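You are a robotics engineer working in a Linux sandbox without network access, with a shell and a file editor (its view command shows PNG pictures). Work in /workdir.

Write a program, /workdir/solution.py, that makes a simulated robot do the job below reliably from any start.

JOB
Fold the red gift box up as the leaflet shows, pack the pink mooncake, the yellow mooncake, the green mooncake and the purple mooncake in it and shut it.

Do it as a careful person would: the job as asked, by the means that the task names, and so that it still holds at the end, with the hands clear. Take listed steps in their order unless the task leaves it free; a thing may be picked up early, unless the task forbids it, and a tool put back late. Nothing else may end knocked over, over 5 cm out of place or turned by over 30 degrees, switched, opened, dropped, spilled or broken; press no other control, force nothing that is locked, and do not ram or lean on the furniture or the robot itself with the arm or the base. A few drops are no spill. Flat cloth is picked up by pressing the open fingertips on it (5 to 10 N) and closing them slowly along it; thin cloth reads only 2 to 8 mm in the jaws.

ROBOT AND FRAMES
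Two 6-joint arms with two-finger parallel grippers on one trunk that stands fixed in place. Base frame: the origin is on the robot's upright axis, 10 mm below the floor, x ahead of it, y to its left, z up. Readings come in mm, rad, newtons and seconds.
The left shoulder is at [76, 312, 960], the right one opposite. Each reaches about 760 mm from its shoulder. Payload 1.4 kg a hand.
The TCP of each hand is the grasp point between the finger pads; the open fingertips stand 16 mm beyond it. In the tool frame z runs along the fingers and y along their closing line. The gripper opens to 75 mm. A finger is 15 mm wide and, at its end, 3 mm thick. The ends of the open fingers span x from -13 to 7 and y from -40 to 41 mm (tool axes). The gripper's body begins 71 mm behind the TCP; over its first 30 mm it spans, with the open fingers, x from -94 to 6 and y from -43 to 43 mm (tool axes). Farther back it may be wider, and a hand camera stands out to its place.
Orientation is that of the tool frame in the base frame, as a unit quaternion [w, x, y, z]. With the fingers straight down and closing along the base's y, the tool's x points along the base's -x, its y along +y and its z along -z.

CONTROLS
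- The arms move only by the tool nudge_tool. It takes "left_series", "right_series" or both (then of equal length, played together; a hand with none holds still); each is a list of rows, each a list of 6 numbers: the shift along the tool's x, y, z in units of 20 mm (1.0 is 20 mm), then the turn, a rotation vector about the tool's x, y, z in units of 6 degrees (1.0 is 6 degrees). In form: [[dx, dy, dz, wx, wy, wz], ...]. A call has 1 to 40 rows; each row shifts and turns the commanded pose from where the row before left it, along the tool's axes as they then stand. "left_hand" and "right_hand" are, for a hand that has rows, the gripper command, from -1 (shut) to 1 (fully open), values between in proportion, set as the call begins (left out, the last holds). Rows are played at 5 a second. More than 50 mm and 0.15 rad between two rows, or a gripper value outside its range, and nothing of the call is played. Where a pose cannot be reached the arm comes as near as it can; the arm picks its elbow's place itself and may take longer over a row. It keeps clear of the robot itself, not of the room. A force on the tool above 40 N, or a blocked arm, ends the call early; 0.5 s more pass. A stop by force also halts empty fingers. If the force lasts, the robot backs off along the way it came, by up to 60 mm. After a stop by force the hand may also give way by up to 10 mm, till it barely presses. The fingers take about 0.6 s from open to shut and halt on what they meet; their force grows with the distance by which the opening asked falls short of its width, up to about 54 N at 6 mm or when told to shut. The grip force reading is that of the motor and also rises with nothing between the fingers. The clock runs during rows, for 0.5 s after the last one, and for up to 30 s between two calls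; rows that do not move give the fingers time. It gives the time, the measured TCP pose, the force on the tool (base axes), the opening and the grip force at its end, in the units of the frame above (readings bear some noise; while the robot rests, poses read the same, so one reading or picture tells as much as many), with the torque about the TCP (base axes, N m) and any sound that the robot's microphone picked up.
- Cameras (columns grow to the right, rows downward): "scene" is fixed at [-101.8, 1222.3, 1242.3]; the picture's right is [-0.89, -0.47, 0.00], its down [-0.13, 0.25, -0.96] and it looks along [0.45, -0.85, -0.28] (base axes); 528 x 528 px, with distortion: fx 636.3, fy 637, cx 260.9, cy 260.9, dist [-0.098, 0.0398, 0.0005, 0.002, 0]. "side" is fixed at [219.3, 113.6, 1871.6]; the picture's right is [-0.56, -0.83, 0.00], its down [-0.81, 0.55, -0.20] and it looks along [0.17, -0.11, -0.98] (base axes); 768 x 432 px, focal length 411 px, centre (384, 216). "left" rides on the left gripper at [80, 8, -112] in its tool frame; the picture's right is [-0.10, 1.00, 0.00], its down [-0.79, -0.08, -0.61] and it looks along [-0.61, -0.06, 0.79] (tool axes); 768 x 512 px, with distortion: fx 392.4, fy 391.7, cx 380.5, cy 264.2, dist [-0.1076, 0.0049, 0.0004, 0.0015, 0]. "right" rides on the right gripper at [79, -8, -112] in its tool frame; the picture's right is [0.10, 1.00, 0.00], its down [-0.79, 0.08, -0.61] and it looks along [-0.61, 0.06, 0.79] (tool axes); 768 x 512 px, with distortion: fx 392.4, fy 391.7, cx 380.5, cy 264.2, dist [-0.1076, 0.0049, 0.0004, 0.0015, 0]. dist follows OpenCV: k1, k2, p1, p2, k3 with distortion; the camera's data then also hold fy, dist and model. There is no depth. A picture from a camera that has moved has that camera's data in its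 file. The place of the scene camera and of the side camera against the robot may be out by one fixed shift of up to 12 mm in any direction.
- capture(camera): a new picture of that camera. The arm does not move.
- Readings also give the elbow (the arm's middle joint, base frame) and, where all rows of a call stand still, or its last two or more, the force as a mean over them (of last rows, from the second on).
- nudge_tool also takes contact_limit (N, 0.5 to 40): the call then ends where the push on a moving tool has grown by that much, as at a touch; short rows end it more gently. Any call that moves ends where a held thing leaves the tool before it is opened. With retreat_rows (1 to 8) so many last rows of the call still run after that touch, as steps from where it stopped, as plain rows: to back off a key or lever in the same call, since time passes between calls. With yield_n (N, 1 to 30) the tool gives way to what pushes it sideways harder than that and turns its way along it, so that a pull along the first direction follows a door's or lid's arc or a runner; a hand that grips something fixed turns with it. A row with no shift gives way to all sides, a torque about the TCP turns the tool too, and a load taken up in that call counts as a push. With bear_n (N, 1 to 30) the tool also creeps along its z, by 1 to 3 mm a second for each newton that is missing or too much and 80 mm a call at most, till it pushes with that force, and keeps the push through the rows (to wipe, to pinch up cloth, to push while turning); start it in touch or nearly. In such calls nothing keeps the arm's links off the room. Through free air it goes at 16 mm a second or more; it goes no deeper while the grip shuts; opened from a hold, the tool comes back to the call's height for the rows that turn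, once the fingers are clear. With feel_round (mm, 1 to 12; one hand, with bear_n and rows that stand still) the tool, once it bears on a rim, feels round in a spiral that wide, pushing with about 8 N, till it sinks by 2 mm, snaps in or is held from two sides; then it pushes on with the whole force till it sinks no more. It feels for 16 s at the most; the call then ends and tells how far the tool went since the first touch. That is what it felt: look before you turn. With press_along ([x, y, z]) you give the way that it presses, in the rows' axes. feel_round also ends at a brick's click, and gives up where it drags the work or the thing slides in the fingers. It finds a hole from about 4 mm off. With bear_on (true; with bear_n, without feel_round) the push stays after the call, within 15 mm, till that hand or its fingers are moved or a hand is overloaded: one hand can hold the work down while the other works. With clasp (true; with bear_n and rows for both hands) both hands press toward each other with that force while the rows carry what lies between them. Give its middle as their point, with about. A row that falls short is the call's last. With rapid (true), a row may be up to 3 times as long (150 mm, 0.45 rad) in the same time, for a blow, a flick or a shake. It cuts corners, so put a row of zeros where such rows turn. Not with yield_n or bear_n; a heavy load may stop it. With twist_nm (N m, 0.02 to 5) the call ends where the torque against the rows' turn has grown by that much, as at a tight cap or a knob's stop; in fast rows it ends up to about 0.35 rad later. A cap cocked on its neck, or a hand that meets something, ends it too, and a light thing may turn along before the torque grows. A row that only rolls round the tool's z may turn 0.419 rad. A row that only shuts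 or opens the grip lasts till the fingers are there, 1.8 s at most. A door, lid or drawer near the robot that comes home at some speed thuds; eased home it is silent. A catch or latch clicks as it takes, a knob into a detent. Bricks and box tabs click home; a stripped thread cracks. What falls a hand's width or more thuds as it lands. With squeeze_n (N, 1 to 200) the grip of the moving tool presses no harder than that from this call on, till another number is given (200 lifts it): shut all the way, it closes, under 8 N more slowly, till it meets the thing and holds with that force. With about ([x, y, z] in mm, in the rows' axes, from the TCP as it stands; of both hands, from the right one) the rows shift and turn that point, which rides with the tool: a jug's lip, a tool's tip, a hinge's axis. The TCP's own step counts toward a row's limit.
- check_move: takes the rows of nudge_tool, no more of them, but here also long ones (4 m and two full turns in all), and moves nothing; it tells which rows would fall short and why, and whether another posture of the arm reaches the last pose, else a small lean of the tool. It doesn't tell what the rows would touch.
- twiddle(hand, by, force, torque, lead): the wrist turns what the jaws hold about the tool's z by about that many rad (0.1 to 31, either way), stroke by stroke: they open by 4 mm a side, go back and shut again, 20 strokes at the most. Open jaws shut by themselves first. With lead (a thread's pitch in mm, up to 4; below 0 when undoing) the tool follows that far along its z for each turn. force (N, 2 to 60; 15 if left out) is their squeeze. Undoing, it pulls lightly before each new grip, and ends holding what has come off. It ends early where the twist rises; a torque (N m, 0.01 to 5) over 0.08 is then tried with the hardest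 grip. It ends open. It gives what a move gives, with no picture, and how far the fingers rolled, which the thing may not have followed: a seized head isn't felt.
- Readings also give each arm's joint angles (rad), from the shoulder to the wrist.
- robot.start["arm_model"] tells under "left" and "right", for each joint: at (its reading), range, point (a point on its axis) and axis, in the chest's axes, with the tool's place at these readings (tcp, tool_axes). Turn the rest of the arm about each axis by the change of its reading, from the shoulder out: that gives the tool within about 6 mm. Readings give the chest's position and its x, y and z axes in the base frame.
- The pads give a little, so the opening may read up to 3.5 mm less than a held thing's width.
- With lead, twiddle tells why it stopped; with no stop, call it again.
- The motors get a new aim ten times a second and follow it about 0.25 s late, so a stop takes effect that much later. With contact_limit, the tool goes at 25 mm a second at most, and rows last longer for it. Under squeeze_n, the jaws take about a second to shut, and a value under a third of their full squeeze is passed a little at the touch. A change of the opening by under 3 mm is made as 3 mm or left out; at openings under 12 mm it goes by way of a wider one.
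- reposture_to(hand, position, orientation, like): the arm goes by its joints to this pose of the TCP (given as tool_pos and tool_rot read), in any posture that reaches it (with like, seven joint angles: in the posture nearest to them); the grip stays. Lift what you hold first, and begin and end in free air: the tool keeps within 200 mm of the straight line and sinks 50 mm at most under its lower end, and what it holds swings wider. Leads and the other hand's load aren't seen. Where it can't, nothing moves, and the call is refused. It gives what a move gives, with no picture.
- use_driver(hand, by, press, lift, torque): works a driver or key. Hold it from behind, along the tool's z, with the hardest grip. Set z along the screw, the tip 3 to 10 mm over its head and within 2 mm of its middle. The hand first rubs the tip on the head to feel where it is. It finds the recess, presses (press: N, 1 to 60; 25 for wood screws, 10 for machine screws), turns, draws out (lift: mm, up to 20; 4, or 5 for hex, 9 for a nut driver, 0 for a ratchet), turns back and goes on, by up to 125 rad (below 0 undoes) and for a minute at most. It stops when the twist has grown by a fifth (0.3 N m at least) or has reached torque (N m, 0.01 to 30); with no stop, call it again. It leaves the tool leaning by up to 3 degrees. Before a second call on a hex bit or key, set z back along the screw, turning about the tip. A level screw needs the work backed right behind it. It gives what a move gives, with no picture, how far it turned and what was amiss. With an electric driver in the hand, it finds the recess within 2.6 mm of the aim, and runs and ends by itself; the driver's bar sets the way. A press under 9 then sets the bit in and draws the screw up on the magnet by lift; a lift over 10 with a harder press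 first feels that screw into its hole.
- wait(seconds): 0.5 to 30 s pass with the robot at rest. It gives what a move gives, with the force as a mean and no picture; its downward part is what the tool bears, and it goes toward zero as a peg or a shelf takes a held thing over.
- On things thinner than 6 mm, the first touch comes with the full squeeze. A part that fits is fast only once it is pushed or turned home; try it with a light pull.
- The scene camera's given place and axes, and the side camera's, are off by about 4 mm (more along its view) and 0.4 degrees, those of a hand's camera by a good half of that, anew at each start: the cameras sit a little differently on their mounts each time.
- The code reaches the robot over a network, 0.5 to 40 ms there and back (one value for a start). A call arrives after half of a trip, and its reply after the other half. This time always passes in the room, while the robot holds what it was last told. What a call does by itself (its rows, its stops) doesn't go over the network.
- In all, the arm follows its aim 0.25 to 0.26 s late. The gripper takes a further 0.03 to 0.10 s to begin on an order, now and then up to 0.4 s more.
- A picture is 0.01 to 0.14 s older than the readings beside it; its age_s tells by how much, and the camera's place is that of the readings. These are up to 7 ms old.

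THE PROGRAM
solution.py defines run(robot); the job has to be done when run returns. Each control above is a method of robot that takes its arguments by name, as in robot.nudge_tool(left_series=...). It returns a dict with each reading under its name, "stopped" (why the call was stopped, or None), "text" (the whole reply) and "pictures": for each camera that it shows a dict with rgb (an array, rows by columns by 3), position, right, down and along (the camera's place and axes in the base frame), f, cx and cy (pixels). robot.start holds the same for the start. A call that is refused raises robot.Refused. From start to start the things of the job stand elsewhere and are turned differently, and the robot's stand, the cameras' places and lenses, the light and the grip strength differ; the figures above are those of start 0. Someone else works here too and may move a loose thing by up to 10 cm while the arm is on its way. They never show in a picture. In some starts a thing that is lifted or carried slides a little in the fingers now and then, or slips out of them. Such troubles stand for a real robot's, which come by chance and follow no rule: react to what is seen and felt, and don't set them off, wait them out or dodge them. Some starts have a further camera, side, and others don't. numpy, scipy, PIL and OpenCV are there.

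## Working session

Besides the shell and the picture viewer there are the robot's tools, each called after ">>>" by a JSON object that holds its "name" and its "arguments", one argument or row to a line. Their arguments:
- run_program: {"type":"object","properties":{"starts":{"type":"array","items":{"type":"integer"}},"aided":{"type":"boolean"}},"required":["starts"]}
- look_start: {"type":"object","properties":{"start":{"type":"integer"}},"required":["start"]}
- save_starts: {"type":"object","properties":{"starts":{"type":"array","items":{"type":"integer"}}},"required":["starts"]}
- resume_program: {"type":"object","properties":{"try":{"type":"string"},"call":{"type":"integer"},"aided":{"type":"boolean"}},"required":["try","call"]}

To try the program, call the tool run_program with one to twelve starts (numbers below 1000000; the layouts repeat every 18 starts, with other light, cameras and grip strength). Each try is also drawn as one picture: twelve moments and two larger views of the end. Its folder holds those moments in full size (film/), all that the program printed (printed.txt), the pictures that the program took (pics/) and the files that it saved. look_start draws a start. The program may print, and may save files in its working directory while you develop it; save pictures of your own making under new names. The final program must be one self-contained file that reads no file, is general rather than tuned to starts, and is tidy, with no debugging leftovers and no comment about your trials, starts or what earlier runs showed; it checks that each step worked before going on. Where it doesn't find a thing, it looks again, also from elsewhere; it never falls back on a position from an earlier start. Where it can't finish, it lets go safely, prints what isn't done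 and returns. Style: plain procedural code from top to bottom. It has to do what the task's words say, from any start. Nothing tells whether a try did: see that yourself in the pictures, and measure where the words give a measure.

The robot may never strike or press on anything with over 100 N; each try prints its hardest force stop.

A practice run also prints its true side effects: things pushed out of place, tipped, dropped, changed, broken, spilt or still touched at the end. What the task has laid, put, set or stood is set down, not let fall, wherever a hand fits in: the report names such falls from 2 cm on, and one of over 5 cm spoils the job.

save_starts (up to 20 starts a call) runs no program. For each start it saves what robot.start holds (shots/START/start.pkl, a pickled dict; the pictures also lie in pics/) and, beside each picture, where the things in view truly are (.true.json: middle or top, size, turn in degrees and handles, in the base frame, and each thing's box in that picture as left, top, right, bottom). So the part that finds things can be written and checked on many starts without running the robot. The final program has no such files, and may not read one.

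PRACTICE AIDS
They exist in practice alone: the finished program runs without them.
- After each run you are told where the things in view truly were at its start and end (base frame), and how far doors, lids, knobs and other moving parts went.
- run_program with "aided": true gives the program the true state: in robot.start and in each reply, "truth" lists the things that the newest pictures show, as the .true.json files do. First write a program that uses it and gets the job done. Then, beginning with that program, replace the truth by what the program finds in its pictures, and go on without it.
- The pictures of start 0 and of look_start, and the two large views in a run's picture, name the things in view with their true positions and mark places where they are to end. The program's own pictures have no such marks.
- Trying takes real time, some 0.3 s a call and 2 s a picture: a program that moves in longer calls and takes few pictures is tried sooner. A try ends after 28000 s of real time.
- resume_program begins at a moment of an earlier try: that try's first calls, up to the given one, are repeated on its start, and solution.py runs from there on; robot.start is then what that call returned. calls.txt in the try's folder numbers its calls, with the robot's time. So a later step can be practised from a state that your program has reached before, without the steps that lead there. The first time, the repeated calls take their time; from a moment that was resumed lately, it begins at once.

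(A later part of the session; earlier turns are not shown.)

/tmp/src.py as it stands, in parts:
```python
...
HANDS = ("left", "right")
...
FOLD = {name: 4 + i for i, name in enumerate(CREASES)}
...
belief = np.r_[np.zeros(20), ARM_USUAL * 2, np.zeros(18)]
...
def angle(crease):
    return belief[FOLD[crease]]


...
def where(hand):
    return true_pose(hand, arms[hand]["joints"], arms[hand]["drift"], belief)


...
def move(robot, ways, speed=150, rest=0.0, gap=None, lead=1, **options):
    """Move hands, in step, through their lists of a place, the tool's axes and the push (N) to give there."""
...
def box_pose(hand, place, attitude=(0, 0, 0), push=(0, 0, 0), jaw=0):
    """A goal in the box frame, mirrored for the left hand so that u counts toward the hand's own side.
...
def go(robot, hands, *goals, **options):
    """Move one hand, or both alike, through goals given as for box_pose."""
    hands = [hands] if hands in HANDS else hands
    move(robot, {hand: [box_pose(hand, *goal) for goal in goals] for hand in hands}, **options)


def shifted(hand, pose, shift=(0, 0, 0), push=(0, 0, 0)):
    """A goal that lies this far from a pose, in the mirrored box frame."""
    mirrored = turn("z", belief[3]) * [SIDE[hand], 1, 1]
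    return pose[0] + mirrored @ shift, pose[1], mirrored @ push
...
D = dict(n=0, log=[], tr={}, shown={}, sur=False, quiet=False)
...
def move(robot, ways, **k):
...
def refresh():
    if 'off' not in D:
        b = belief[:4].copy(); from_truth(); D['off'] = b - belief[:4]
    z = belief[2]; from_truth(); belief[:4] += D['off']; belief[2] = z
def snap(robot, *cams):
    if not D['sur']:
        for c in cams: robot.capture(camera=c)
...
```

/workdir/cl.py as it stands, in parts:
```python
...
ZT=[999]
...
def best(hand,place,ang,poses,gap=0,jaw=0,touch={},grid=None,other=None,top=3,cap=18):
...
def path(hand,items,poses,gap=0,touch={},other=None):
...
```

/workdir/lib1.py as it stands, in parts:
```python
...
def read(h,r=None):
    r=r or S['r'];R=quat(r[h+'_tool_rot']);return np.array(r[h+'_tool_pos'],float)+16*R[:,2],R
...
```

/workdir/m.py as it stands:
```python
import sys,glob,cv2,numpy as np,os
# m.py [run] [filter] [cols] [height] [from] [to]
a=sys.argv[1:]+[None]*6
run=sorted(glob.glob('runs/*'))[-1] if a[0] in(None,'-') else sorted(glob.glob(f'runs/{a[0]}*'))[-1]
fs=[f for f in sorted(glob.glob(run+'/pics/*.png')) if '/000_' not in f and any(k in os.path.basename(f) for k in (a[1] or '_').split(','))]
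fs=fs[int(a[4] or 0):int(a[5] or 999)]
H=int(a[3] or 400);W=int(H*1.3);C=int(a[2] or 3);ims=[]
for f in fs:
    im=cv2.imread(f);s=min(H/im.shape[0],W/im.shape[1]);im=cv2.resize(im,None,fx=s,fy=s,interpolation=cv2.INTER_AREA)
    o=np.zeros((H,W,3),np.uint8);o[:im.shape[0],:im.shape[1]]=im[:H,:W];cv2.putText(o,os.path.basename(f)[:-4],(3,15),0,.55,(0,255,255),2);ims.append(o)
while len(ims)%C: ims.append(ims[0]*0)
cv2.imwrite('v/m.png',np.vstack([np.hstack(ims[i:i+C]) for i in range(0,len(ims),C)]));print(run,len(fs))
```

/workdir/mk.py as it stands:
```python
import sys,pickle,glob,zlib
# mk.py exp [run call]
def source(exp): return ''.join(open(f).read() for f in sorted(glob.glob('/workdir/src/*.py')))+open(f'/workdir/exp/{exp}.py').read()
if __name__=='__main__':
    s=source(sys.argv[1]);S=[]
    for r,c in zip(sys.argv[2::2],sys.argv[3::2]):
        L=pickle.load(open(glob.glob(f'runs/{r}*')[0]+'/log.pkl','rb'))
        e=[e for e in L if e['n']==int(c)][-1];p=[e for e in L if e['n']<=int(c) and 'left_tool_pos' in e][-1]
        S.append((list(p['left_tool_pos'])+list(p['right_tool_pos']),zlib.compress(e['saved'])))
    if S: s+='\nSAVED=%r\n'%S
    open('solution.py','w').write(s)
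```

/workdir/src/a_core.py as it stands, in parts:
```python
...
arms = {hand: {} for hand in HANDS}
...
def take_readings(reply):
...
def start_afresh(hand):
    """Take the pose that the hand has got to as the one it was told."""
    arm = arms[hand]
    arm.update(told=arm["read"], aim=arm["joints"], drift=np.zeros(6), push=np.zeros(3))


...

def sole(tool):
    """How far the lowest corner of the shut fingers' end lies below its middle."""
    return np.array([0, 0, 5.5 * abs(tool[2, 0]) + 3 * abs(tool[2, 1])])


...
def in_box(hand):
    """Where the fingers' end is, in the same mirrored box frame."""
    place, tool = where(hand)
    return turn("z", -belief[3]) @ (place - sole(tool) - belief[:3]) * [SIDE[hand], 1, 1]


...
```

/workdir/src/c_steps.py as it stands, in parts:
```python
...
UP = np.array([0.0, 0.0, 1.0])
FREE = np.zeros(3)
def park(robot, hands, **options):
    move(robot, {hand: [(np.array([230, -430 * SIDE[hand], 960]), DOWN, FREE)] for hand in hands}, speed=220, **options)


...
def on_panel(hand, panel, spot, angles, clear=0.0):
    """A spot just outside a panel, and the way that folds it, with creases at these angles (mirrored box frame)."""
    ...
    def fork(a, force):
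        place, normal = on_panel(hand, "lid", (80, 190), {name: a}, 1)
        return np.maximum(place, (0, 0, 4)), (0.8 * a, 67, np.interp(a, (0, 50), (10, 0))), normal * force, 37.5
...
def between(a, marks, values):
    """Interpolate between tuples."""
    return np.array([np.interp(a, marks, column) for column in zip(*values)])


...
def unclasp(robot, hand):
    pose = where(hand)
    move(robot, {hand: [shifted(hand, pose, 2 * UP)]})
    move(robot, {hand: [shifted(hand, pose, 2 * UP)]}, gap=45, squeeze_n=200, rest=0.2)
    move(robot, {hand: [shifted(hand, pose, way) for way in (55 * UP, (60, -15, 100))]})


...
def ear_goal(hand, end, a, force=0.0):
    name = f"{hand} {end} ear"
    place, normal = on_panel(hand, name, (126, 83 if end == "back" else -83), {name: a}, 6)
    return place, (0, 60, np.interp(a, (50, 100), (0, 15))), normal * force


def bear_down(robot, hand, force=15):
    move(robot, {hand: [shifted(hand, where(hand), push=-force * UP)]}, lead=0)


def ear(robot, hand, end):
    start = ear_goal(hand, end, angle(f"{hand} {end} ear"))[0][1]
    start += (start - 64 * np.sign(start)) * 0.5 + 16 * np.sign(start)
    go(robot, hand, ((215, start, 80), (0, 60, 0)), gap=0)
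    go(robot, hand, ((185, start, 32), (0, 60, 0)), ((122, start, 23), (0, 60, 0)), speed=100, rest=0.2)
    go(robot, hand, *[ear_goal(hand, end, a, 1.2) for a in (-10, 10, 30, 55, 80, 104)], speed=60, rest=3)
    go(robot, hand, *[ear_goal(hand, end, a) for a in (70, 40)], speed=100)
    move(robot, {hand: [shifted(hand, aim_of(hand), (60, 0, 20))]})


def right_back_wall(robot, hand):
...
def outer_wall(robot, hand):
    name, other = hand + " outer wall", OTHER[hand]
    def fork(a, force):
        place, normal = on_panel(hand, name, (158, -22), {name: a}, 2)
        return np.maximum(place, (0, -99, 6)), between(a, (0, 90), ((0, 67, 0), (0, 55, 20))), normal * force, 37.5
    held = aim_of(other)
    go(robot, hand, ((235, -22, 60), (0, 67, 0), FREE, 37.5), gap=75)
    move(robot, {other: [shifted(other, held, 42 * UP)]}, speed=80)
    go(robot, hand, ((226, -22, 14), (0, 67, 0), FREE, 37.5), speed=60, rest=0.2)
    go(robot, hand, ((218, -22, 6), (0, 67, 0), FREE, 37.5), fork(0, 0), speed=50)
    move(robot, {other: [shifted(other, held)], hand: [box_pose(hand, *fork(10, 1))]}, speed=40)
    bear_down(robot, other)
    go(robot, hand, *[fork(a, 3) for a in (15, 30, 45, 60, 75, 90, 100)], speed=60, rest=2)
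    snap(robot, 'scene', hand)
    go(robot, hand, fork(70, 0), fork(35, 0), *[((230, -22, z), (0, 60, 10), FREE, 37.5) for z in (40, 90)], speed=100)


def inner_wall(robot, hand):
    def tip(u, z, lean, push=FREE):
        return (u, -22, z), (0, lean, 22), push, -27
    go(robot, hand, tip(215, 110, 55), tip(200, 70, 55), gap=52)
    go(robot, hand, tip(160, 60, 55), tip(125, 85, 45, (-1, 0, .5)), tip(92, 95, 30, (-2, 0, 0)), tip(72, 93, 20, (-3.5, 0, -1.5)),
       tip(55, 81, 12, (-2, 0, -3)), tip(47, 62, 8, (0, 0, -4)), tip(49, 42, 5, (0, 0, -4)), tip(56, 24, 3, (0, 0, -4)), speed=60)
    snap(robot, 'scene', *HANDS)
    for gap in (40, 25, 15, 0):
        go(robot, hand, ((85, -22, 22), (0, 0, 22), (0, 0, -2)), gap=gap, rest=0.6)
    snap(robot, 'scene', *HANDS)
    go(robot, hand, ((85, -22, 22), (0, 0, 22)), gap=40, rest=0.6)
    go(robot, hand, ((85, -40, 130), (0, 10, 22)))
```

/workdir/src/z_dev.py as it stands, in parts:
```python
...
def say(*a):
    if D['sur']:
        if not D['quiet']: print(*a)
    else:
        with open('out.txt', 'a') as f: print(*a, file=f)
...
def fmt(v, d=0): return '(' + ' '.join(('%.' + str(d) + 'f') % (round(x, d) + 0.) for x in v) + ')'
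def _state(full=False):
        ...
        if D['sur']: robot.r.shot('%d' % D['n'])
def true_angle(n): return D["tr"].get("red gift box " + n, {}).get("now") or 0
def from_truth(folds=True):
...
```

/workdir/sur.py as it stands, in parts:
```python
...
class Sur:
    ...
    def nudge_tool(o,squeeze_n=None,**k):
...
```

```bash
cd /workdir && cat > t.py <<'E'
from cl import *
poses=[(412,20,-90),(412,-20,-90)]
oth=(((45,-64,26),(90,36,0)),3)
for end,k,att in (('back','RBE',((0,60,0),(10,55,15),(60,52,22),(95,45,28))),('front','RFE',((0,60,0),(10,55,10),(60,52,12),(85,48,8)))):
  for a in (-10,30,55,80,100,115,130,145):
    ang=dict(FW=90,BW=90,L=5,LLW=18,RLW=18,RBE=75,RFE=-12);ang[k]=a
    belief[:20]=0;belief[FOLD['front wall']]=belief[FOLD['back wall']]=90
    pl=on_panel('right',f'right {end} ear',(126,83 if end=='back' else -83),{f'right {end} ear':a},6)[0]
    print(end,a,end=' ');path('right',[((pl,between(a,(30,70,110,140),att)),ang)],poses,touch={k:10},other=oth)
E
time python3 t.py
```

```text
back -10 [124.  77.  20.] [ 0. 60.  0.] 8 fing~RBE m0.48
back 30 [124.  49.  20.] [ 0. 60.  0.] 15 body~RIW m0.48
back 55 [114.  34.  20.] [ 6. 57.  9.] 16 fing~RBE m0.57
back 80 [98. 25. 20.] [22. 54. 17.] 1 body~RLW m0.70
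back 100 [84. 23. 20.] [48. 53. 20.] -13 body~RLW m0.81
back 115 [73. 24. 20.] [66. 51. 23.] -14 body~RLW m0.75
back 130 [64. 29. 20.] [83. 47. 26.] 6 body~L m0.71
back 145 [55. 36. 20.] [95. 45. 28.] 8 body~RLW m0.71
front -10 [124. -77.  20.] [ 0. 60.  0.] 8 fing~RFE m0.48
front 30 [124. -49.  20.] [ 0. 60.  0.] 8 fing~RFE m0.48
front 55 [114. -34.  20.] [ 6. 57.  6.] 15 fing~RFE m0.55
front 80 [ 98. -25.  20.] [22. 54. 10.] 2 fing~RLW m0.65
front 100 [ 84. -23.  20.] [48. 53. 12.] -2 body~RLW m0.73
front 115 [ 73. -24.  20.] [64. 51. 11.] 5 body~RLW m0.74
front 130 [ 64. -29.  20.] [77. 49.  9.] 12 fing~RFE m0.74
front 145 [ 55. -36.  20.] [85. 48.  8.] 4 fing~FW m0.73
real	0m0.690s
user	0m0.717s
sys	0m0.073s
```

```bash
cd /workdir && cat > t.py <<'E'
from cl import *
poses=[(412,20,-90),(412,-20,-90)]
oth=(((45,-64,26),(90,36,0)),3)
ZT[0]=34
for end,k in (('back','RBE'),):
  for a in (-10,30,55,80,100,120,142):
    ang=[dict(FW=90,BW=90,L=5,RLW=w,RFE=-12,RBE=a) for w in (0,18)]
    belief[:20]=0;belief[FOLD['front wall']]=belief[FOLD['back wall']]=90
    pl=on_panel('right',f'right {end} ear',(126,83 if end=='back' else -83),{f'right {end} ear':a},6)[0]
    for sp in (range(-30,31,15),range(75,136,15)): print(end,a,best('right',pl,ang,poses,touch={k:10},other=oth,grid=(sp,range(30,66,7),range(-10,41,10)),top=3))
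E
time python3 t.py
```

```text
back -10 [((-30, 58, 40), (1, 'fing~RBE')), ((-15, 30, -10), (1, 'fing~RBE')), ((-15, 65, 40), (1, 'fing~RBE'))]
back -10 [((135, 51, 40), (5, 'fing~RBE')), ((135, 65, 40), (5, 'fing~RBE')), ((120, 58, 40), (4, 'fing~RBE'))]
back 30 [((0, 58, -10), (9, 'fing~RBE')), ((15, 58, -10), (9, 'fing~RBE')), ((15, 65, -10), (9, 'fing~RBE'))]
back 30 [((75, 58, 20), (1, 'fing~RBE')), ((75, 58, -10), (0, 'fing~RLW')), ((75, 58, 10), (0, 'fing~RLW'))]
back 55 [((15, 58, -10), (13, 'fing~RBE')), ((30, 65, 0), (12, 'body~RIW')), ((15, 58, 0), (11, 'fing~RBE'))]
back 55 [((90, 58, 20), (2, 'fing~RBE')), ((120, 58, 0), (2, 'fing~RBE')), ((135, 65, 10), (1, 'fing~RBE'))]
back 80 [((0, 58, 10), (13, 'fing~RBE')), ((0, 58, 0), (12, 'body~RLW')), ((-15, 58, 10), (11, 'fing~RBE'))]
back 80 [((135, 65, 10), (8, 'fing~RBE')), ((120, 58, 10), (6, 'fing~RBE')), ((135, 58, 10), (6, 'fing~RBE'))]
back 100 [((-15, 51, 30), (12, 'fing~RBE')), ((-15, 58, 20), (12, 'body~RIW')), ((-15, 51, 40), (11, 'fing~RBE'))]
back 100 [((135, 58, 10), (9, 'fing~RBE')), ((135, 65, 10), (9, 'body~RFE')), ((120, 58, 10), (8, 'fing~RBE'))]
back 120 [((-15, 58, 30), (11, 'body~ROW')), ((-30, 51, 40), (10, 'body~RFE')), ((-15, 51, 40), (10, 'body~RLW'))]
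back 120 [((120, 58, 20), (9, 'fing~RBE')), ((105, 51, 30), (8, 'fing~RBE')), ((135, 65, 10), (8, 'body~RFE'))]
back 142 [((-30, 51, 40), (9, 'body~RLW')), ((-15, 58, 40), (7, 'body~RLW')), ((0, 65, 40), (5, 'body~ROW'))]
back 142 [((105, 51, 30), (9, 'fing~RBE')), ((105, 44, 30), (7, 'fing~RBE')), ((90, 44, 30), (6, 'fing~RBE'))]
real	0m18.921s
user	0m17.958s
sys	0m1.092s
```

```bash
cd /workdir && python3 - <<'E'
s=open('src/c_steps.py').read()
s=s.replace("    return place, (0, 60, np.interp(a, (50, 100), (0, 15))), normal * force","    return place, between(a, (55, 142), ((0, 59, 0), (-25, 52, 42) if end == 'back' else (-12, 53, 20))), normal * force")
s=s.replace("for a in (-10, 10, 30, 55, 80, 104)], speed=60, rest=3)","for a in (-10, 10, 30, 55, 80, 104, 125, 146)], speed=60, rest=3)")
s=s.replace("[ear_goal(hand, end, a) for a in (70, 40)]","[ear_goal(hand, end, a) for a in (120, 90, 55)]")
s=s.replace("""    move(robot, {other: [shifted(other, held)], hand: [box_pose(hand, *fork(10, 1))]}, speed=40)
    bear_down(robot, other)
""","""    move(robot, {other: [shifted(other, held, push=-15 * UP)], hand: [box_pose(hand, *fork(6, 1))]}, speed=40)
""").replace("(158, -22)","(155, -22)")
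open('src/c_steps.py','w').write(s)
E
cat > exp/h2.py <<'E'
def main(robot):
    h='right';o='left'
    refresh();ear(robot,h,'back');ear(robot,h,'front');refresh()
    D['split']=('outer_wall',);outer_wall(robot,h);refresh()
    if angle(h+' outer wall')<30: return
    right_back_wall(robot,h);refresh()
    D['split']=('inner_wall',)
    inner_wall(robot,h);unclasp(robot,o);park(robot,HANDS);snap(robot,'side')
E
python3 mk.py h2 044 166
```

```text
(no output)
```

>>> {"name": "resume_program", "arguments": {
  "try": "044_start2",
  "call": 166,
  "aided": true
}}

```text
start 2: the program ran to its end; ended at 382 s after 59 calls; force stops 0; side effects: none; picture: runs/048_start2/film.png
truly, at the start (base frame, mm): red gift box middle [308.0, 19.0, 747.0], turned -83.0 degrees; pink mooncake middle [507.0, -232.0, 758.0], turned -104.0 degrees; red gift box inside top [312.0, 19.0, 749.0], turned -83.0 degrees; yellow mooncake middle [612.0, -121.0, 758.0], turned -147.0 degrees; green mooncake middle [393.0, 332.0, 758.0], turned -173.0 degrees; purple mooncake middle [520.0, 343.0, 758.0], turned 131.0 degrees; red gift box right wall top middle [326.0, -130.0, 747.0], turned to 0.0 degrees (shut 90.0, open 0.0); red gift box right outer wall middle [322.0, -98.0, 747.0], turned to 0.0 degrees (shut 90.0, open 0.0); red gift box right inner wall middle [330.0, -161.0, 747.0], turned to 0.0 degrees (shut 90.0, open 0.0); red gift box left inner wall middle [285.0, 199.0, 747.0], turned to 0.0 degrees (shut 90.0, open 0.0); red gift box left wall top middle [289.0, 168.0, 747.0], turned to 0.0 degrees (shut 90.0, open 0.0); red gift box right front ear middle [231.0, -105.0, 747.0], turned to -0.0 degrees (shut 90.0, open 0.0); red gift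 box left back ear middle [385.0, 143.0, 747.0], turned to 0.0 degrees (shut 90.0, open 0.0); red gift box left outer wall middle [293.0, 136.0, 747.0], turned to 0.0 degrees (shut 90.0, open 0.0); red gift box right back ear middle [413.0, -82.0, 747.0], turned to 0.0 degrees (shut 90.0, open 0.0); red gift box front wall middle [216.0, 7.0, 747.0], turned to 0.0 degrees (shut 90.0, open 0.0)
truly, at the end (base frame, mm): red gift box middle [406.0, 47.0, 747.0], turned -86.0 degrees; pink mooncake middle [515.0, -220.0, 758.0], turned -116.0 degrees; red gift box inside top [410.0, 47.0, 749.0], turned -86.0 degrees; yellow mooncake middle [612.0, -121.0, 758.0], turned -147.0 degrees; green mooncake middle [393.0, 332.0, 758.0], turned -173.0 degrees; purple mooncake middle [520.0, 343.0, 758.0], turned 131.0 degrees; red gift box left inner wall middle [392.0, 228.0, 748.0], turned to -0.0 degrees (shut 90.0, open 0.0); red gift box left front ear middle [326.0, 154.0, 775.0], turned to -12.4 degrees (shut 90.0, open 0.0); red gift box left wall top middle [395.0, 197.0, 747.0], turned to 0.1 degrees (shut 90.0, open 0.0); red gift box left lid wing middle [453.0, 149.0, 869.0], turned to 16.0 degrees (shut 90.0, open 0.0); red gift box left outer wall middle [397.0, 164.0, 747.0], turned to 0.1 degrees (shut 90.0, open 0.0); red gift box left back ear middle [470.0, 165.0, 775.0], turned to -16.8 degrees (shut 90.0, open 0.0); red gift box right inner wall middle [415.0, -72.0, 824.0], turned to 12.5 degrees (shut 90.0, open 0.0); red gift box right wall top middle [416.0, -81.0, 793.0], turned to 47.7 degrees (shut 90.0, open 0.0); red gift box tuck flap middle [460.0, 51.0, 955.0], turned to -0.6 degrees (shut 90.0, open 0.0); red gift box front wall middle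 [341.0, 42.0, 776.0], turned to 87.4 degrees (shut 90.0, open 0.0)
truly, parts that move: red gift box right wall top turns from 90 (shut) to 0 (open) degrees: 0 at the start, 0 to 89.3 on the way, 47.7 at the end; red gift box right outer wall turns from 90 (shut) to 0 (open) degrees: 0 at the start, 0 to 90.2 on the way, 46.5 at the end; red gift box right inner wall turns from 90 (shut) to 0 (open) degrees: 0 at the start, -0.2 to 30.3 on the way, 12.5 at the end; red gift box left inner wall turns from 90 (shut) to 0 (open) degrees: 0 at the start, 0 to 0 on the way, -0 at the end; red gift box left wall top turns from 90 (shut) to 0 (open) degrees: 0 at the start, 0 to 0.1 on the way, 0.1 at the end; red gift box right front ear turns from 90 (shut) to 0 (open) degrees: -0 at the start, -12.4 to 151.6 on the way, 85 at the end; red gift box left back ear turns from 90 (shut) to 0 (open) degrees: 0 at the start, -22.2 to 0 on the way, -16.8 at the end; red gift box left outer wall turns from 90 (shut) to 0 (open) degrees: 0 at the start, 0 to 0.2 on the way, 0.1 at the end
```

```bash
cd /workdir && ./o - "[0-9)]  $" | cut -c1-150 | tail -n +3; python3 m.py - "" 3 300 0 9
```

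```text
169 ear r(55 37 21)e(1 3 2)F(1 1 2) BW=79 RBE=139 
170 ear r(114 35 21)e(-2 15 1)F(0 -2 2) RBE=78 
174 ear r(55 -37 21)e(1 -5 -3)F(0 2 -2) RFE=152 
175 ear r(114 -34 21)e(-2 10 -1)F(0 -2 1) RFE=85 
178 outer_w l(44 -65 68)e(3 0 -2)F(0 -1 -1)g2.6/27 FW=72 RGB=412,23,772/-90t16 
181 move r(140 -22 41)e(1 -4 -4)F(1 2 -1) PM=515,-220,758/-116 ROW=4 RWT=2 
182 outer_w l(44 -65 26)e(14 -19 -3)F(6 -2 24)g2.6/27 r(140 -22 41)e(-1 -2 -1)F(2 2 -3) FW=92 RGB=397,35,747/-90 RIW=4 ROW=8 RWT=5 
183 move r(137 -22 51)e(-3 -2 4)F(0 1 -2) ROW=17 
184 move r(130 -22 66)e(-4 -2 5)F(2 1 -2) RFE=88 ROW=31 
185 move r(119 -22 80)e(-4 -3 5)F(1 2 -3) ROW=44 
186 move r(104 -22 90)e(-5 -4 6)F(2 2 0) RBE=80 ROW=57 
187 move r(87 -22 96)e(-6 -4 6)F(1 1 0) RBE=84 ROW=71 
188 move r(69 -22 98)e(-5 -4 3)F(0 1 -2) RBE=88 ROW=84 
189 move r(57 -22 98)e(-1 -4 -2)F(4 -2 1) RBE=90 RFE=90 RIW=2 ROW=90 
192 move r(93 -22 95)e(1 4 -3)F(0 -2 0) RBE=81 ROW=59 RWT=2 
193 move r(127 -22 71)e(-1 5 -2)F(0 -2 0) RBE=78 ROW=46 
195 move r(211 -22 122)e(-1 1 -2)F(-1 1 0) LBE=-17 
197 right_b r(45 51 112)e(1 7 -4)F(1 6 -2) BW=92 L=8 RBE=88 
200 move r(215 -22 48)e(0 -3 -2)F(1 0 1)g52.2/0 ROW=44 
202 move r(144 -22 66)e(-1 0 3)F(2 -1 -1)g52.0/0 RIW=0 ROW=70 
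203 move r(115 -22 81)e(28 12 -5)F(14 1 2)g51.2/0 L=4 RGB=402,40,747/-86 RIW=4 RLW=3 ROW=67 RWT=4 
204 move r(97 -22 84)e(45 19 -1)F(21 -1 8)g50.8/0 RGB=405,47,747/-85 RIW=7 ROW=64 RWT=7 
205 move r(82 -22 75)e(59 17 -4)F(17 1 7)g50.8/0 RIW=30 ROW=40 RWT=36 
206 move r(74 -22 58)e(27 11 0)F(4 0 8)g52.0/0 BW=89 RIW=22 RLW=1 ROW=60 RWT=89 
207 move r(76 -22 40)e(22 9 18)F(9 -5 18)g51.6/0 ROW=64 RWT=88 
208 move r(83 -22 23)e(14 8 32)F(8 -6 28)g51.6/0 RBE=90 RIW=26 RWT=86 
212 inner_w r(85 -22 22)e(5 11 36)F(8 -7 23)g39.8/0 RBE=92 
215 inner_w r(85 -22 22)e(-12 12 35)F(4 -5 20) RBE=89 
219 inner_w r(85 -22 22)e(3 12 36)F(5 -6 21)g39.4/0 RIW=28 ROW=66 RWT=83 
220 inner_w r(85 -40 130)e(-3 3 2)F(0 0 -1)g40.0/0 RIW=12 ROW=47 RWT=48 
222 unclasp l(52 -62 24)e(3 -3 -1)F(-1 2 -1)g45.2/0 FW=87 RFE=85 
223 unclasp l(112 -77 122)e(-1 6 2)F(0 1 0)g45.2/0 L=8 RBE=85 
224 park l(392 -164 214)e(-2 -1 -3)F(0 -2 -1)g45.2/0 r(468 -169 214)e(-2 0 -3)F(-1 -1 -2)g40.0/0 L=4 
END t=0 BW=89 FW=87 GM=393,332,758/-173 L=4 LBE=-17 LFE=-12 LLW=16 PM=515,-220,758/-116 PM=520,343,758/131 RBE=85 RFE=85 RGB=406,47,747/-86 RIW=12 RLW
runs/048_start2 9
```

```bash
cd /workdir
python3 - <<'E'
s=open('src/c_steps.py').read()
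s=s.replace("""    move(robot, {other: [shifted(other, held, push=-15 * UP)], hand: [box_pose(hand, *fork(6, 1))]}, speed=40)
""","""    move(robot, {other: [shifted(other, held)], hand: [box_pose(hand, *fork(6, 1))]}, speed=40)
    bear_down(robot, other)
""")
open('src/c_steps.py','w').write(s)
E
cat > exp/h2.py <<'E'
def main(robot):
    h='right';o='left'
    refresh()
    D['split']=('inner_wall',)
    inner_wall(robot,h);unclasp(robot,o);park(robot,HANDS);snap(robot,'side')
E
python3 mk.py h2 048 195
```

```text
(no output)
```

>>> {"name": "resume_program", "arguments": {
  "try": "048_start2",
  "call": 195,
  "aided": true
}}

```text
start 2: the program ran to its end; ended at 360 s after 15 calls; force stops 0; side effects: giftbox front is still touched; giftbox right side is still touched; giftbox right inner is still touched; picture: runs/049_start2/film.png
truly, at the start (base frame, mm): red gift box middle [308.0, 19.0, 747.0], turned -83.0 degrees; pink mooncake middle [507.0, -232.0, 758.0], turned -104.0 degrees; red gift box inside top [312.0, 19.0, 749.0], turned -83.0 degrees; yellow mooncake middle [612.0, -121.0, 758.0], turned -147.0 degrees; green mooncake middle [393.0, 332.0, 758.0], turned -173.0 degrees; purple mooncake middle [520.0, 343.0, 758.0], turned 131.0 degrees; red gift box right wall top middle [326.0, -130.0, 747.0], turned to 0.0 degrees (shut 90.0, open 0.0); red gift box right outer wall middle [322.0, -98.0, 747.0], turned to 0.0 degrees (shut 90.0, open 0.0); red gift box right inner wall middle [330.0, -161.0, 747.0], turned to 0.0 degrees (shut 90.0, open 0.0); red gift box left inner wall middle [285.0, 199.0, 747.0], turned to 0.0 degrees (shut 90.0, open 0.0); red gift box left wall top middle [289.0, 168.0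, 747.0], turned to 0.0 degrees (shut 90.0, open 0.0); red gift box right front ear middle [231.0, -105.0, 747.0], turned to -0.0 degrees (shut 90.0, open 0.0); red gift box left back ear middle [385.0, 143.0, 747.0], turned to 0.0 degrees (shut 90.0, open 0.0); red gift box left outer wall middle [293.0, 136.0, 747.0], turned to 0.0 degrees (shut 90.0, open 0.0); red gift box right back ear middle [413.0, -82.0, 747.0], turned to 0.0 degrees (shut 90.0, open 0.0); red gift box front wall middle [216.0, 7.0, 747.0], turned to 0.0 degrees (shut 90.0, open 0.0)
truly, at the end (base frame, mm): red gift box middle [397.0, 34.0, 747.0], turned -90.0 degrees; pink mooncake middle [515.0, -220.0, 758.0], turned -116.0 degrees; red gift box inside top [401.0, 34.0, 749.0], turned -90.0 degrees; yellow mooncake middle [612.0, -121.0, 758.0], turned -147.0 degrees; green mooncake middle [393.0, 332.0, 758.0], turned -173.0 degrees; purple mooncake middle [520.0, 343.0, 758.0], turned 131.0 degrees; red gift box right front ear middle [363.0, -52.0, 774.0], turned to 89.6 degrees (shut 90.0, open 0.0); red gift box right inner wall middle [398.0, -38.0, 783.0], turned to 104.7 degrees (shut 90.0, open 0.0); red gift box right outer wall middle [398.0, -55.0, 777.0], turned to 89.7 degrees (shut 90.0, open 0.0); red gift box right wall top middle [398.0, -52.0, 808.0], turned to 52.4 degrees (shut 90.0, open 0.0); red gift box front wall middle [334.0, 33.0, 776.0], turned to 91.6 degrees (shut 90.0, open 0.0); red gift box left front ear middle [328.0, 146.0, 775.0], turned to -12.4 degrees (shut 90.0, open 0.0); red gift box right back ear middle [438.0, -51.0, 779.0], turned to 90.4 degrees (shut 90.0, open 0.0); red gift box left outer wall middle [397.0, 151.0, 747.0], turned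 to 0.1 degrees (shut 90.0, open 0.0); red gift box back wall middle [466.0, 34.0, 776.0], turned to 81.2 degrees (shut 90.0, open 0.0); red gift box left wall top middle [397.0, 183.0, 748.0], turned to 0.1 degrees (shut 90.0, open 0.0)
truly, parts that move: red gift box right wall top turns from 90 (shut) to 0 (open) degrees: 0 at the start, 0 to 65.6 on the way, 52.4 at the end; red gift box right outer wall turns from 90 (shut) to 0 (open) degrees: 0 at the start, 0 to 90.5 on the way, 89.7 at the end; red gift box right inner wall turns from 90 (shut) to 0 (open) degrees: 0 at the start, 0 to 104.7 on the way, 104.7 at the end; red gift box left inner wall turns from 90 (shut) to 0 (open) degrees: 0 at the start, 0 to 0 on the way, 0 at the end; red gift box left wall top turns from 90 (shut) to 0 (open) degrees: 0 at the start, 0 to 0.1 on the way, 0.1 at the end; red gift box right front ear turns from 90 (shut) to 0 (open) degrees: -0 at the start, -12.4 to 151.6 on the way, 89.6 at the end; red gift box left back ear turns from 90 (shut) to 0 (open) degrees: 0 at the start, -22.2 to 0 on the way, -16.8 at the end; red gift box left outer wall turns from 90 (shut) to 0 (open) degrees: 0 at the start, 0 to 0.2 on the way, 0.1 at the end
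```

```bash
cd /workdir && ./o - "[0-9)]  $" | cut -c1-150 | tail -n +3; python3 m.py - "" 3 300 0 9
```

```text
199 move r(144 -22 66)e(-5 1 4)F(1 -1 -2)g51.6/0 RBE=85 ROW=72 RWT=2 
200 move r(115 -22 81)e(-11 2 7)F(1 0 -1)g51.6/0 RBE=90 RIW=6 ROW=90 RWT=8 
201 move r(97 -22 84)e(-9 1 2)F(4 -1 1)g51.6/0 RIW=14 RWT=24 
202 move r(82 -22 75)e(-6 0 -1)F(3 -1 2)g51.6/0 RBE=94 RWT=50 
203 move r(74 -22 58)e(-2 0 -2)F(1 -2 2)g52.0/1 RBE=96 RIW=27 RWT=66 
204 move r(76 -22 40)e(-1 -1 -1)F(1 -2 4)g51.8/0 RFE=92 RIW=61 RWT=60 
205 move r(83 -22 23)e(-8 0 0)F(0 -1 6)g52.0/1 BW=80 RBE=94 RIW=79 RWT=58 
209 inner_w r(85 -22 22)e(-12 2 1)F(0 -1 1)g40.0/2 RFE=90 RIW=85 
210 inner_w r(79 -20 22)e(0 0 0)F(-1 -1 2)g25.2/0 RBE=90 RIW=105 RWT=52 
UNFINISHED stopped in row 2 (right hand): the held thing left the tool; the commanded pose is now the measured one
END t=360 BW=81 FW=92 GM=393,332,758/-173 L=5 LBE=-17 LFE=-12 LLW=16 PM=515,-220,758/-116 PM=520,343,758/131 RBE=90 RFE=90 RGB=397,34,747/-90 RIW=105 
runs/049_start2 3
```

```bash
cd /workdir && python3 m.py - "left,right" 2 480
```

```text
runs/049_start2 2
```

View /workdir/v/m.png

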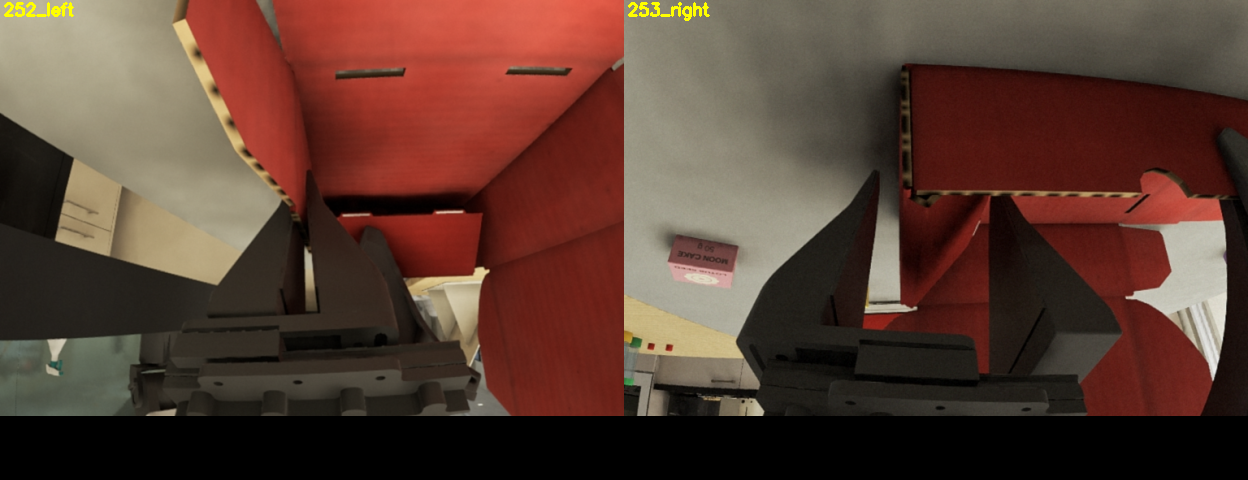

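```bash
cd /workdir && python3 - <<'E'
s=open('src/a_core.py').read()
s=s.replace('''def sole(tool):''','''def grip(robot, hand, gap, squeeze=200, seconds=0.8):
    """Open or shut a hand that stands still; give the reply."""
    reply = robot.nudge_tool(**{hand + "_series": [[0.0] * 6] * round(seconds * 5), hand + "_hand": gap / 37.5 - 1},
                             squeeze_n=squeeze)
    take_readings(reply)
    if reply["stopped"]:
        start_afresh(hand)
    return reply


def sole(tool):''')
open('src/a_core.py','w').write(s)
s=open('src/z_dev.py').read()
s=s.replace("def true_angle(n)","""_grip = grip
def grip(robot, h, *a, **k):
    r = _grip(robot, h, *a, **k); say(D['n'], 'grip', h[0], a, fmt(in_box(h)), 'g%.1f/%.0f' % (arms[h]['gap'], r.get(h + '_gripper_force', 0)), _state(), r['stopped'] or ''); return r
def true_angle(n)""")
open('src/z_dev.py','w').write(s)
E
cat > exp/h2.py <<'E'
def main(robot):
    h='right';o='left'
    refresh()
    for g in (30,20,15,12,9,0): grip(robot,h,g)
    snap(robot,*HANDS)
    grip(robot,h,14);grip(robot,h,20);grip(robot,h,40)
    snap(robot,*HANDS)
E
python3 mk.py h2 049 209
```

```text
(no output)
```

>>> {"name": "resume_program", "arguments": {
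  "try": "049_start2",
  "call": 209,
  "aided": true
}}

```text
start 2: the program ran to its end; ended at 371 s after 13 calls; force stops 0; side effects: giftbox front is still touched; giftbox right inner is still touched; picture: runs/050_start2/film.png
truly, at the start (base frame, mm): red gift box middle [308.0, 19.0, 747.0], turned -83.0 degrees; pink mooncake middle [507.0, -232.0, 758.0], turned -104.0 degrees; red gift box inside top [312.0, 19.0, 749.0], turned -83.0 degrees; yellow mooncake middle [612.0, -121.0, 758.0], turned -147.0 degrees; green mooncake middle [393.0, 332.0, 758.0], turned -173.0 degrees; purple mooncake middle [520.0, 343.0, 758.0], turned 131.0 degrees; red gift box right wall top middle [326.0, -130.0, 747.0], turned to 0.0 degrees (shut 90.0, open 0.0); red gift box right outer wall middle [322.0, -98.0, 747.0], turned to 0.0 degrees (shut 90.0, open 0.0); red gift box right inner wall middle [330.0, -161.0, 747.0], turned to 0.0 degrees (shut 90.0, open 0.0); red gift box left inner wall middle [285.0, 199.0, 747.0], turned to 0.0 degrees (shut 90.0, open 0.0); red gift box left wall top middle [289.0, 168.0, 747.0], turned to 0.0 degrees (shut 90.0, open 0.0); red gift box right front ear middle [231.0, -105.0, 747.0], turned to -0.0 degrees (shut 90.0, open 0.0); red gift box left back ear middle [385.0, 143.0, 747.0], turned to 0.0 degrees (shut 90.0, open 0.0); red gift box left outer wall middle [293.0, 136.0, 747.0], turned to 0.0 degrees (shut 90.0, open 0.0); red gift box right back ear middle [413.0, -82.0, 747.0], turned to 0.0 degrees (shut 90.0, open 0.0); red gift box front wall middle [216.0, 7.0, 747.0], turned to 0.0 degrees (shut 90.0, open 0.0)
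truly, at the end (base frame, mm): red gift box middle [399.0, 34.0, 747.0], turned -90.0 degrees; pink mooncake middle [515.0, -220.0, 758.0], turned -116.0 degrees; red gift box inside top [403.0, 34.0, 749.0], turned -90.0 degrees; yellow mooncake middle [612.0, -121.0, 758.0], turned -147.0 degrees; green mooncake middle [393.0, 332.0, 758.0], turned -173.0 degrees; purple mooncake middle [520.0, 343.0, 758.0], turned 131.0 degrees; red gift box right front ear middle [364.0, -52.0, 775.0], turned to 89.5 degrees (shut 90.0, open 0.0); red gift box right inner wall middle [399.0, -38.0, 784.0], turned to 104.7 degrees (shut 90.0, open 0.0); red gift box right outer wall middle [399.0, -56.0, 777.0], turned to 88.6 degrees (shut 90.0, open 0.0); red gift box right wall top middle [399.0, -54.0, 808.0], turned to 50.1 degrees (shut 90.0, open 0.0); red gift box front wall middle [335.0, 33.0, 776.0], turned to 91.6 degrees (shut 90.0, open 0.0); red gift box left front ear middle [329.0, 146.0, 775.0], turned to -12.4 degrees (shut 90.0, open 0.0); red gift box right back ear middle [438.0, -52.0, 779.0], turned to 89.3 degrees (shut 90.0, open 0.0); red gift box left outer wall middle [398.0, 151.0, 748.0], turned to 0.1 degrees (shut 90.0, open 0.0); red gift box left wall top middle [398.0, 183.0, 748.0], turned to 0.1 degrees (shut 90.0, open 0.0); red gift box back wall middle [466.0, 34.0, 776.0], turned to 82.8 degrees (shut 90.0, open 0.0)
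truly, parts that move: red gift box right wall top turns from 90 (shut) to 0 (open) degrees: 0 at the start, 0 to 65.6 on the way, 50.1 at the end; red gift box right outer wall turns from 90 (shut) to 0 (open) degrees: 0 at the start, 0 to 90.5 on the way, 88.6 at the end; red gift box right inner wall turns from 90 (shut) to 0 (open) degrees: 0 at the start, 0 to 121.5 on the way, 104.7 at the end; red gift box left inner wall turns from 90 (shut) to 0 (open) degrees: 0 at the start, 0 to 0 on the way, 0 at the end; red gift box left wall top turns from 90 (shut) to 0 (open) degrees: 0 at the start, 0 to 0.1 on the way, 0.1 at the end; red gift box right front ear turns from 90 (shut) to 0 (open) degrees: -0 at the start, -0 to 91.7 on the way, 89.5 at the end; red gift box left back ear turns from 90 (shut) to 0 (open) degrees: 0 at the start, -16.8 to 0 on the way, -16.8 at the end; red gift box left outer wall turns from 90 (shut) to 0 (open) degrees: 0 at the start, 0 to 0.1 on the way, 0.1 at the end
```

```bash
cd /workdir && ./o - "[0-9)]  $" | cut -c1-190 | tail -n +2; python3 m.py - "" 2 400
```

```text
210 grip r (30,) (76 -20 22) g28.4/2 BW=81 FW=92 GM=393,332,758/-173 L=5 LBE=-17 LFE=-12 LLW=16 PM=515,-220,758/-116 PM=520,343,758/131 RBE=92 RFE=90 RGB=397,34,747/-90 RIW=98 ROW=90 RWT=55 
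211 grip r (20,) (80 -19 22) g20.6/2 RBE=90 RIW=109 stopped in row 3 (right hand): the held thing left the tool; the commanded pose is now the measured one
212 grip r (15,) (82 -19 22) g15.4/1 RIW=116 
213 grip r (12,) (84 -19 22) g11.0/4 BW=83 RIW=121 
214 grip r (9,) (85 -18 22) g9.4/6 RWT=58 stopped in row 2 (right hand): the held thing left the tool; the commanded pose is now the measured one
218 grip r (14,) (84 -18 22) g14.4/0 RIW=116 RWT=56 
219 grip r (20,) (84 -18 22) g20.4/0 RIW=113 
220 grip r (40,) (83 -18 22) g40.4/0 RIW=105 ROW=89 RWT=50 
END t=0 BW=83 FW=92 GM=393,332,758/-173 L=5 LBE=-17 LFE=-12 LLW=16 PM=515,-220,758/-116 PM=520,343,758/131 RBE=89 RFE=90 RGB=399,34,747/-90 RIW=105 ROW=89 RWT=50 TF=1 YM=612,-121,758/-147
runs/050_start2 4
```

```bash
cd /workdir && grep -n "^21[45]" runs/050*/out.txt; cat > exp/h2.py <<'E'
def main(robot):
    h='right';o='left'
    refresh();start_afresh(h)
    p=where(h)
    for f in (6,12,18,24,30):
        try: move(robot,{h:[shifted(h,p,push=-f*UP)]},rest=.4)
        except Unfinished as e: say(e)
    try: move(robot,{h:[shifted(h,where(h))]},rest=.4)
    except Unfinished as e: say(e)
    snap(robot,*HANDS)
    grip(robot,h,14);grip(robot,h,20);grip(robot,h,40)
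    snap(robot,*HANDS)
E
python3 mk.py h2 050 214
```

```text
5:214 grip r (9,) (85 -18 22) g9.4/6 RWT=58 stopped in row 2 (right hand): the held thing left the tool; the commanded pose is now the measured one
6:215 grip r (0,) (85 -18 22) g8.2/48  
```

>>> {"name": "resume_program", "arguments": {
  "try": "050_start2",
  "call": 214,
  "aided": true
}}

```text
start 2: the program ran to its end; ended at 378 s after 13 calls; force stops 0; side effects: giftbox front is still touched; giftbox right inner is still touched; picture: runs/051_start2/film.png
truly, at the start (base frame, mm): red gift box middle [308.0, 19.0, 747.0], turned -83.0 degrees; pink mooncake middle [507.0, -232.0, 758.0], turned -104.0 degrees; red gift box inside top [312.0, 19.0, 749.0], turned -83.0 degrees; yellow mooncake middle [612.0, -121.0, 758.0], turned -147.0 degrees; green mooncake middle [393.0, 332.0, 758.0], turned -173.0 degrees; purple mooncake middle [520.0, 343.0, 758.0], turned 131.0 degrees; red gift box right wall top middle [326.0, -130.0, 747.0], turned to 0.0 degrees (shut 90.0, open 0.0); red gift box right outer wall middle [322.0, -98.0, 747.0], turned to 0.0 degrees (shut 90.0, open 0.0); red gift box right inner wall middle [330.0, -161.0, 747.0], turned to 0.0 degrees (shut 90.0, open 0.0); red gift box left inner wall middle [285.0, 199.0, 747.0], turned to 0.0 degrees (shut 90.0, open 0.0); red gift box left wall top middle [289.0, 168.0, 747.0], turned to 0.0 degrees (shut 90.0, open 0.0); red gift box right front ear middle [231.0, -105.0, 747.0], turned to -0.0 degrees (shut 90.0, open 0.0); red gift box left back ear middle [385.0, 143.0, 747.0], turned to 0.0 degrees (shut 90.0, open 0.0); red gift box left outer wall middle [293.0, 136.0, 747.0],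 turned to 0.0 degrees (shut 90.0, open 0.0); red gift box right back ear middle [413.0, -82.0, 747.0], turned to 0.0 degrees (shut 90.0, open 0.0); red gift box front wall middle [216.0, 7.0, 747.0], turned to 0.0 degrees (shut 90.0, open 0.0)
truly, at the end (base frame, mm): red gift box middle [397.0, 32.0, 747.0], turned -91.0 degrees; pink mooncake middle [515.0, -220.0, 758.0], turned -116.0 degrees; red gift box inside top [401.0, 32.0, 749.0], turned -91.0 degrees; yellow mooncake middle [612.0, -121.0, 758.0], turned -147.0 degrees; green mooncake middle [393.0, 332.0, 758.0], turned -173.0 degrees; purple mooncake middle [520.0, 343.0, 758.0], turned 131.0 degrees; red gift box right front ear middle [361.0, -53.0, 774.0], turned to 89.6 degrees (shut 90.0, open 0.0); red gift box right outer wall middle [395.0, -57.0, 777.0], turned to 89.5 degrees (shut 90.0, open 0.0); red gift box right inner wall middle [396.0, -44.0, 782.0], turned to 111.9 degrees (shut 90.0, open 0.0); red gift box front wall middle [333.0, 33.0, 776.0], turned to 91.5 degrees (shut 90.0, open 0.0); red gift box right wall top middle [396.0, -54.0, 808.0], turned to 54.1 degrees (shut 90.0, open 0.0); red gift box left front ear middle [329.0, 146.0, 775.0], turned to -12.4 degrees (shut 90.0, open 0.0); red gift box right back ear middle [435.0, -54.0, 778.0], turned to 89.5 degrees (shut 90.0, open 0.0); red gift box left outer wall middle [398.0, 149.0, 748.0], turned to 0.1 degrees (shut 90.0, open 0.0); red gift box left wall top middle [399.0, 182.0, 748.0], turned to 0.1 degrees (shut 90.0, open 0.0); red gift box back wall middle [464.0, 31.0, 776.0], turned to 83.0 degrees (shut 90.0, open 0.0)
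truly, parts that move: red gift box right wall top turns from 90 (shut) to 0 (open) degrees: 0 at the start, 0 to 60.7 on the way, 54.1 at the end; red gift box right outer wall turns from 90 (shut) to 0 (open) degrees: 0 at the start, 0 to 90.5 on the way, 89.5 at the end; red gift box right inner wall turns from 90 (shut) to 0 (open) degrees: 0 at the start, 0 to 120.9 on the way, 111.9 at the end; red gift box left inner wall turns from 90 (shut) to 0 (open) degrees: 0 at the start, 0 to 0 on the way, 0 at the end; red gift box left wall top turns from 90 (shut) to 0 (open) degrees: 0 at the start, 0 to 0.1 on the way, 0.1 at the end; red gift box right front ear turns from 90 (shut) to 0 (open) degrees: -0 at the start, -0 to 90 on the way, 89.6 at the end; red gift box left back ear turns from 90 (shut) to 0 (open) degrees: 0 at the start, 0 to 0 on the way, 0 at the end; red gift box left outer wall turns from 90 (shut) to 0 (open) degrees: 0 at the start, 0 to 0.1 on the way, 0.1 at the end
```

```bash
cd /workdir && ./o - | cut -c1-190 | tail -n +2; python3 m.py - "" 2 400
```

```text
215 main r(85 -20 22)e(0 -1 -1)F(0 1 2)g9.2/6 BW=83 FW=92 GM=393,332,758/-173 L=5 LBE=-17 LFE=-12 LLW=16 PM=515,-220,758/-116 PM=520,343,758/131 RBE=90 RFE=90 RGB=398,34,747/-90 RIW=120 ROW=
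216 main r(85 -20 21)e(0 0 0)F(-1 0 2)g9.0/5 RWT=60 
stopped in row 3 (right hand): the held thing left the tool; the commanded pose is now the measured one
217 main r(85 -20 22)e(2 -6 -8)F(-2 2 8)g9.2/5  
218 main r(85 -20 22)e(3 -13 -18)F(-2 4 9)g9.6/7  
219 main r(85 -20 22)e(5 -19 -25)F(-4 4 13)g9.6/7  
220 main r(90 -39 -3)e(-3 7 5)F(4 0 10)g9.4/6  
   SOUND ["right hand out of reach, approached as far as the arm can: row 1 (row 1: the arm can't take that pose from this posture; short by 0.0 mm and 0.052 rad)"]
223 grip r (14,) (91 -30 3) g14.2/0 RIW=119 
224 grip r (20,) (92 -30 3) g20.2/0  
225 grip r (40,) (91 -30 4) g40.2/0 RIW=112 RWT=54 
END t=0 BW=83 FW=92 GM=393,332,758/-173 L=5 LBE=-17 LFE=-12 LLW=16 PM=515,-220,758/-116 PM=520,343,758/131 RBE=90 RFE=90 RGB=397,32,747/-91 RIW=112 ROW=90 RWT=54 TF=1 YM=612,-121,758/-147
runs/051_start2 4
```

```bash
cd /workdir
python3 - <<'E'
s=open('src/c_steps.py').read()
i=s.index('def inner_wall(')
s=s[:i]+'''def inner_wall(robot, hand):
    def tip(u, z, lean, push=FREE):
        return (u, -22, z), (0, lean, 22), push, -27
    go(robot, hand, tip(215, 110, 55), tip(205, 65, 55), gap=52)
    go(robot, hand, tip(160, 55, 55), tip(125, 78, 45, (-1, 0, .5)), tip(93, 86, 32, (-2, 0, 0)), speed=70)
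    go(robot, hand, tip(80, 84, 25, (-4, 0, -2)), tip(71, 74, 18, (-4, 0, -5)), tip(68, 60, 12, (-1, 0, -10)), speed=30, rest=3)
    go(robot, hand, tip(56, 56, 8, (-2, 0, -5)), tip(50, 42, 5, (0, 0, -4)), tip(56, 24, 3, (0, 0, -4)), speed=40)
    for gap in (30, 20, 14, 10):
        grip(robot, hand, gap)
    snap(robot, *HANDS)
    grip(robot, hand, 0)
    grip(robot, hand, 40)
    snap(robot, *HANDS)
'''
open('src/c_steps.py','w').write(s)
E
cat > exp/h2.py <<'E'
def main(robot):
    h='right';o='left'
    refresh()
    D['split']=('inner_wall',)
    inner_wall(robot,h)
E
python3 mk.py h2 048 195
```

```text
(no output)
```

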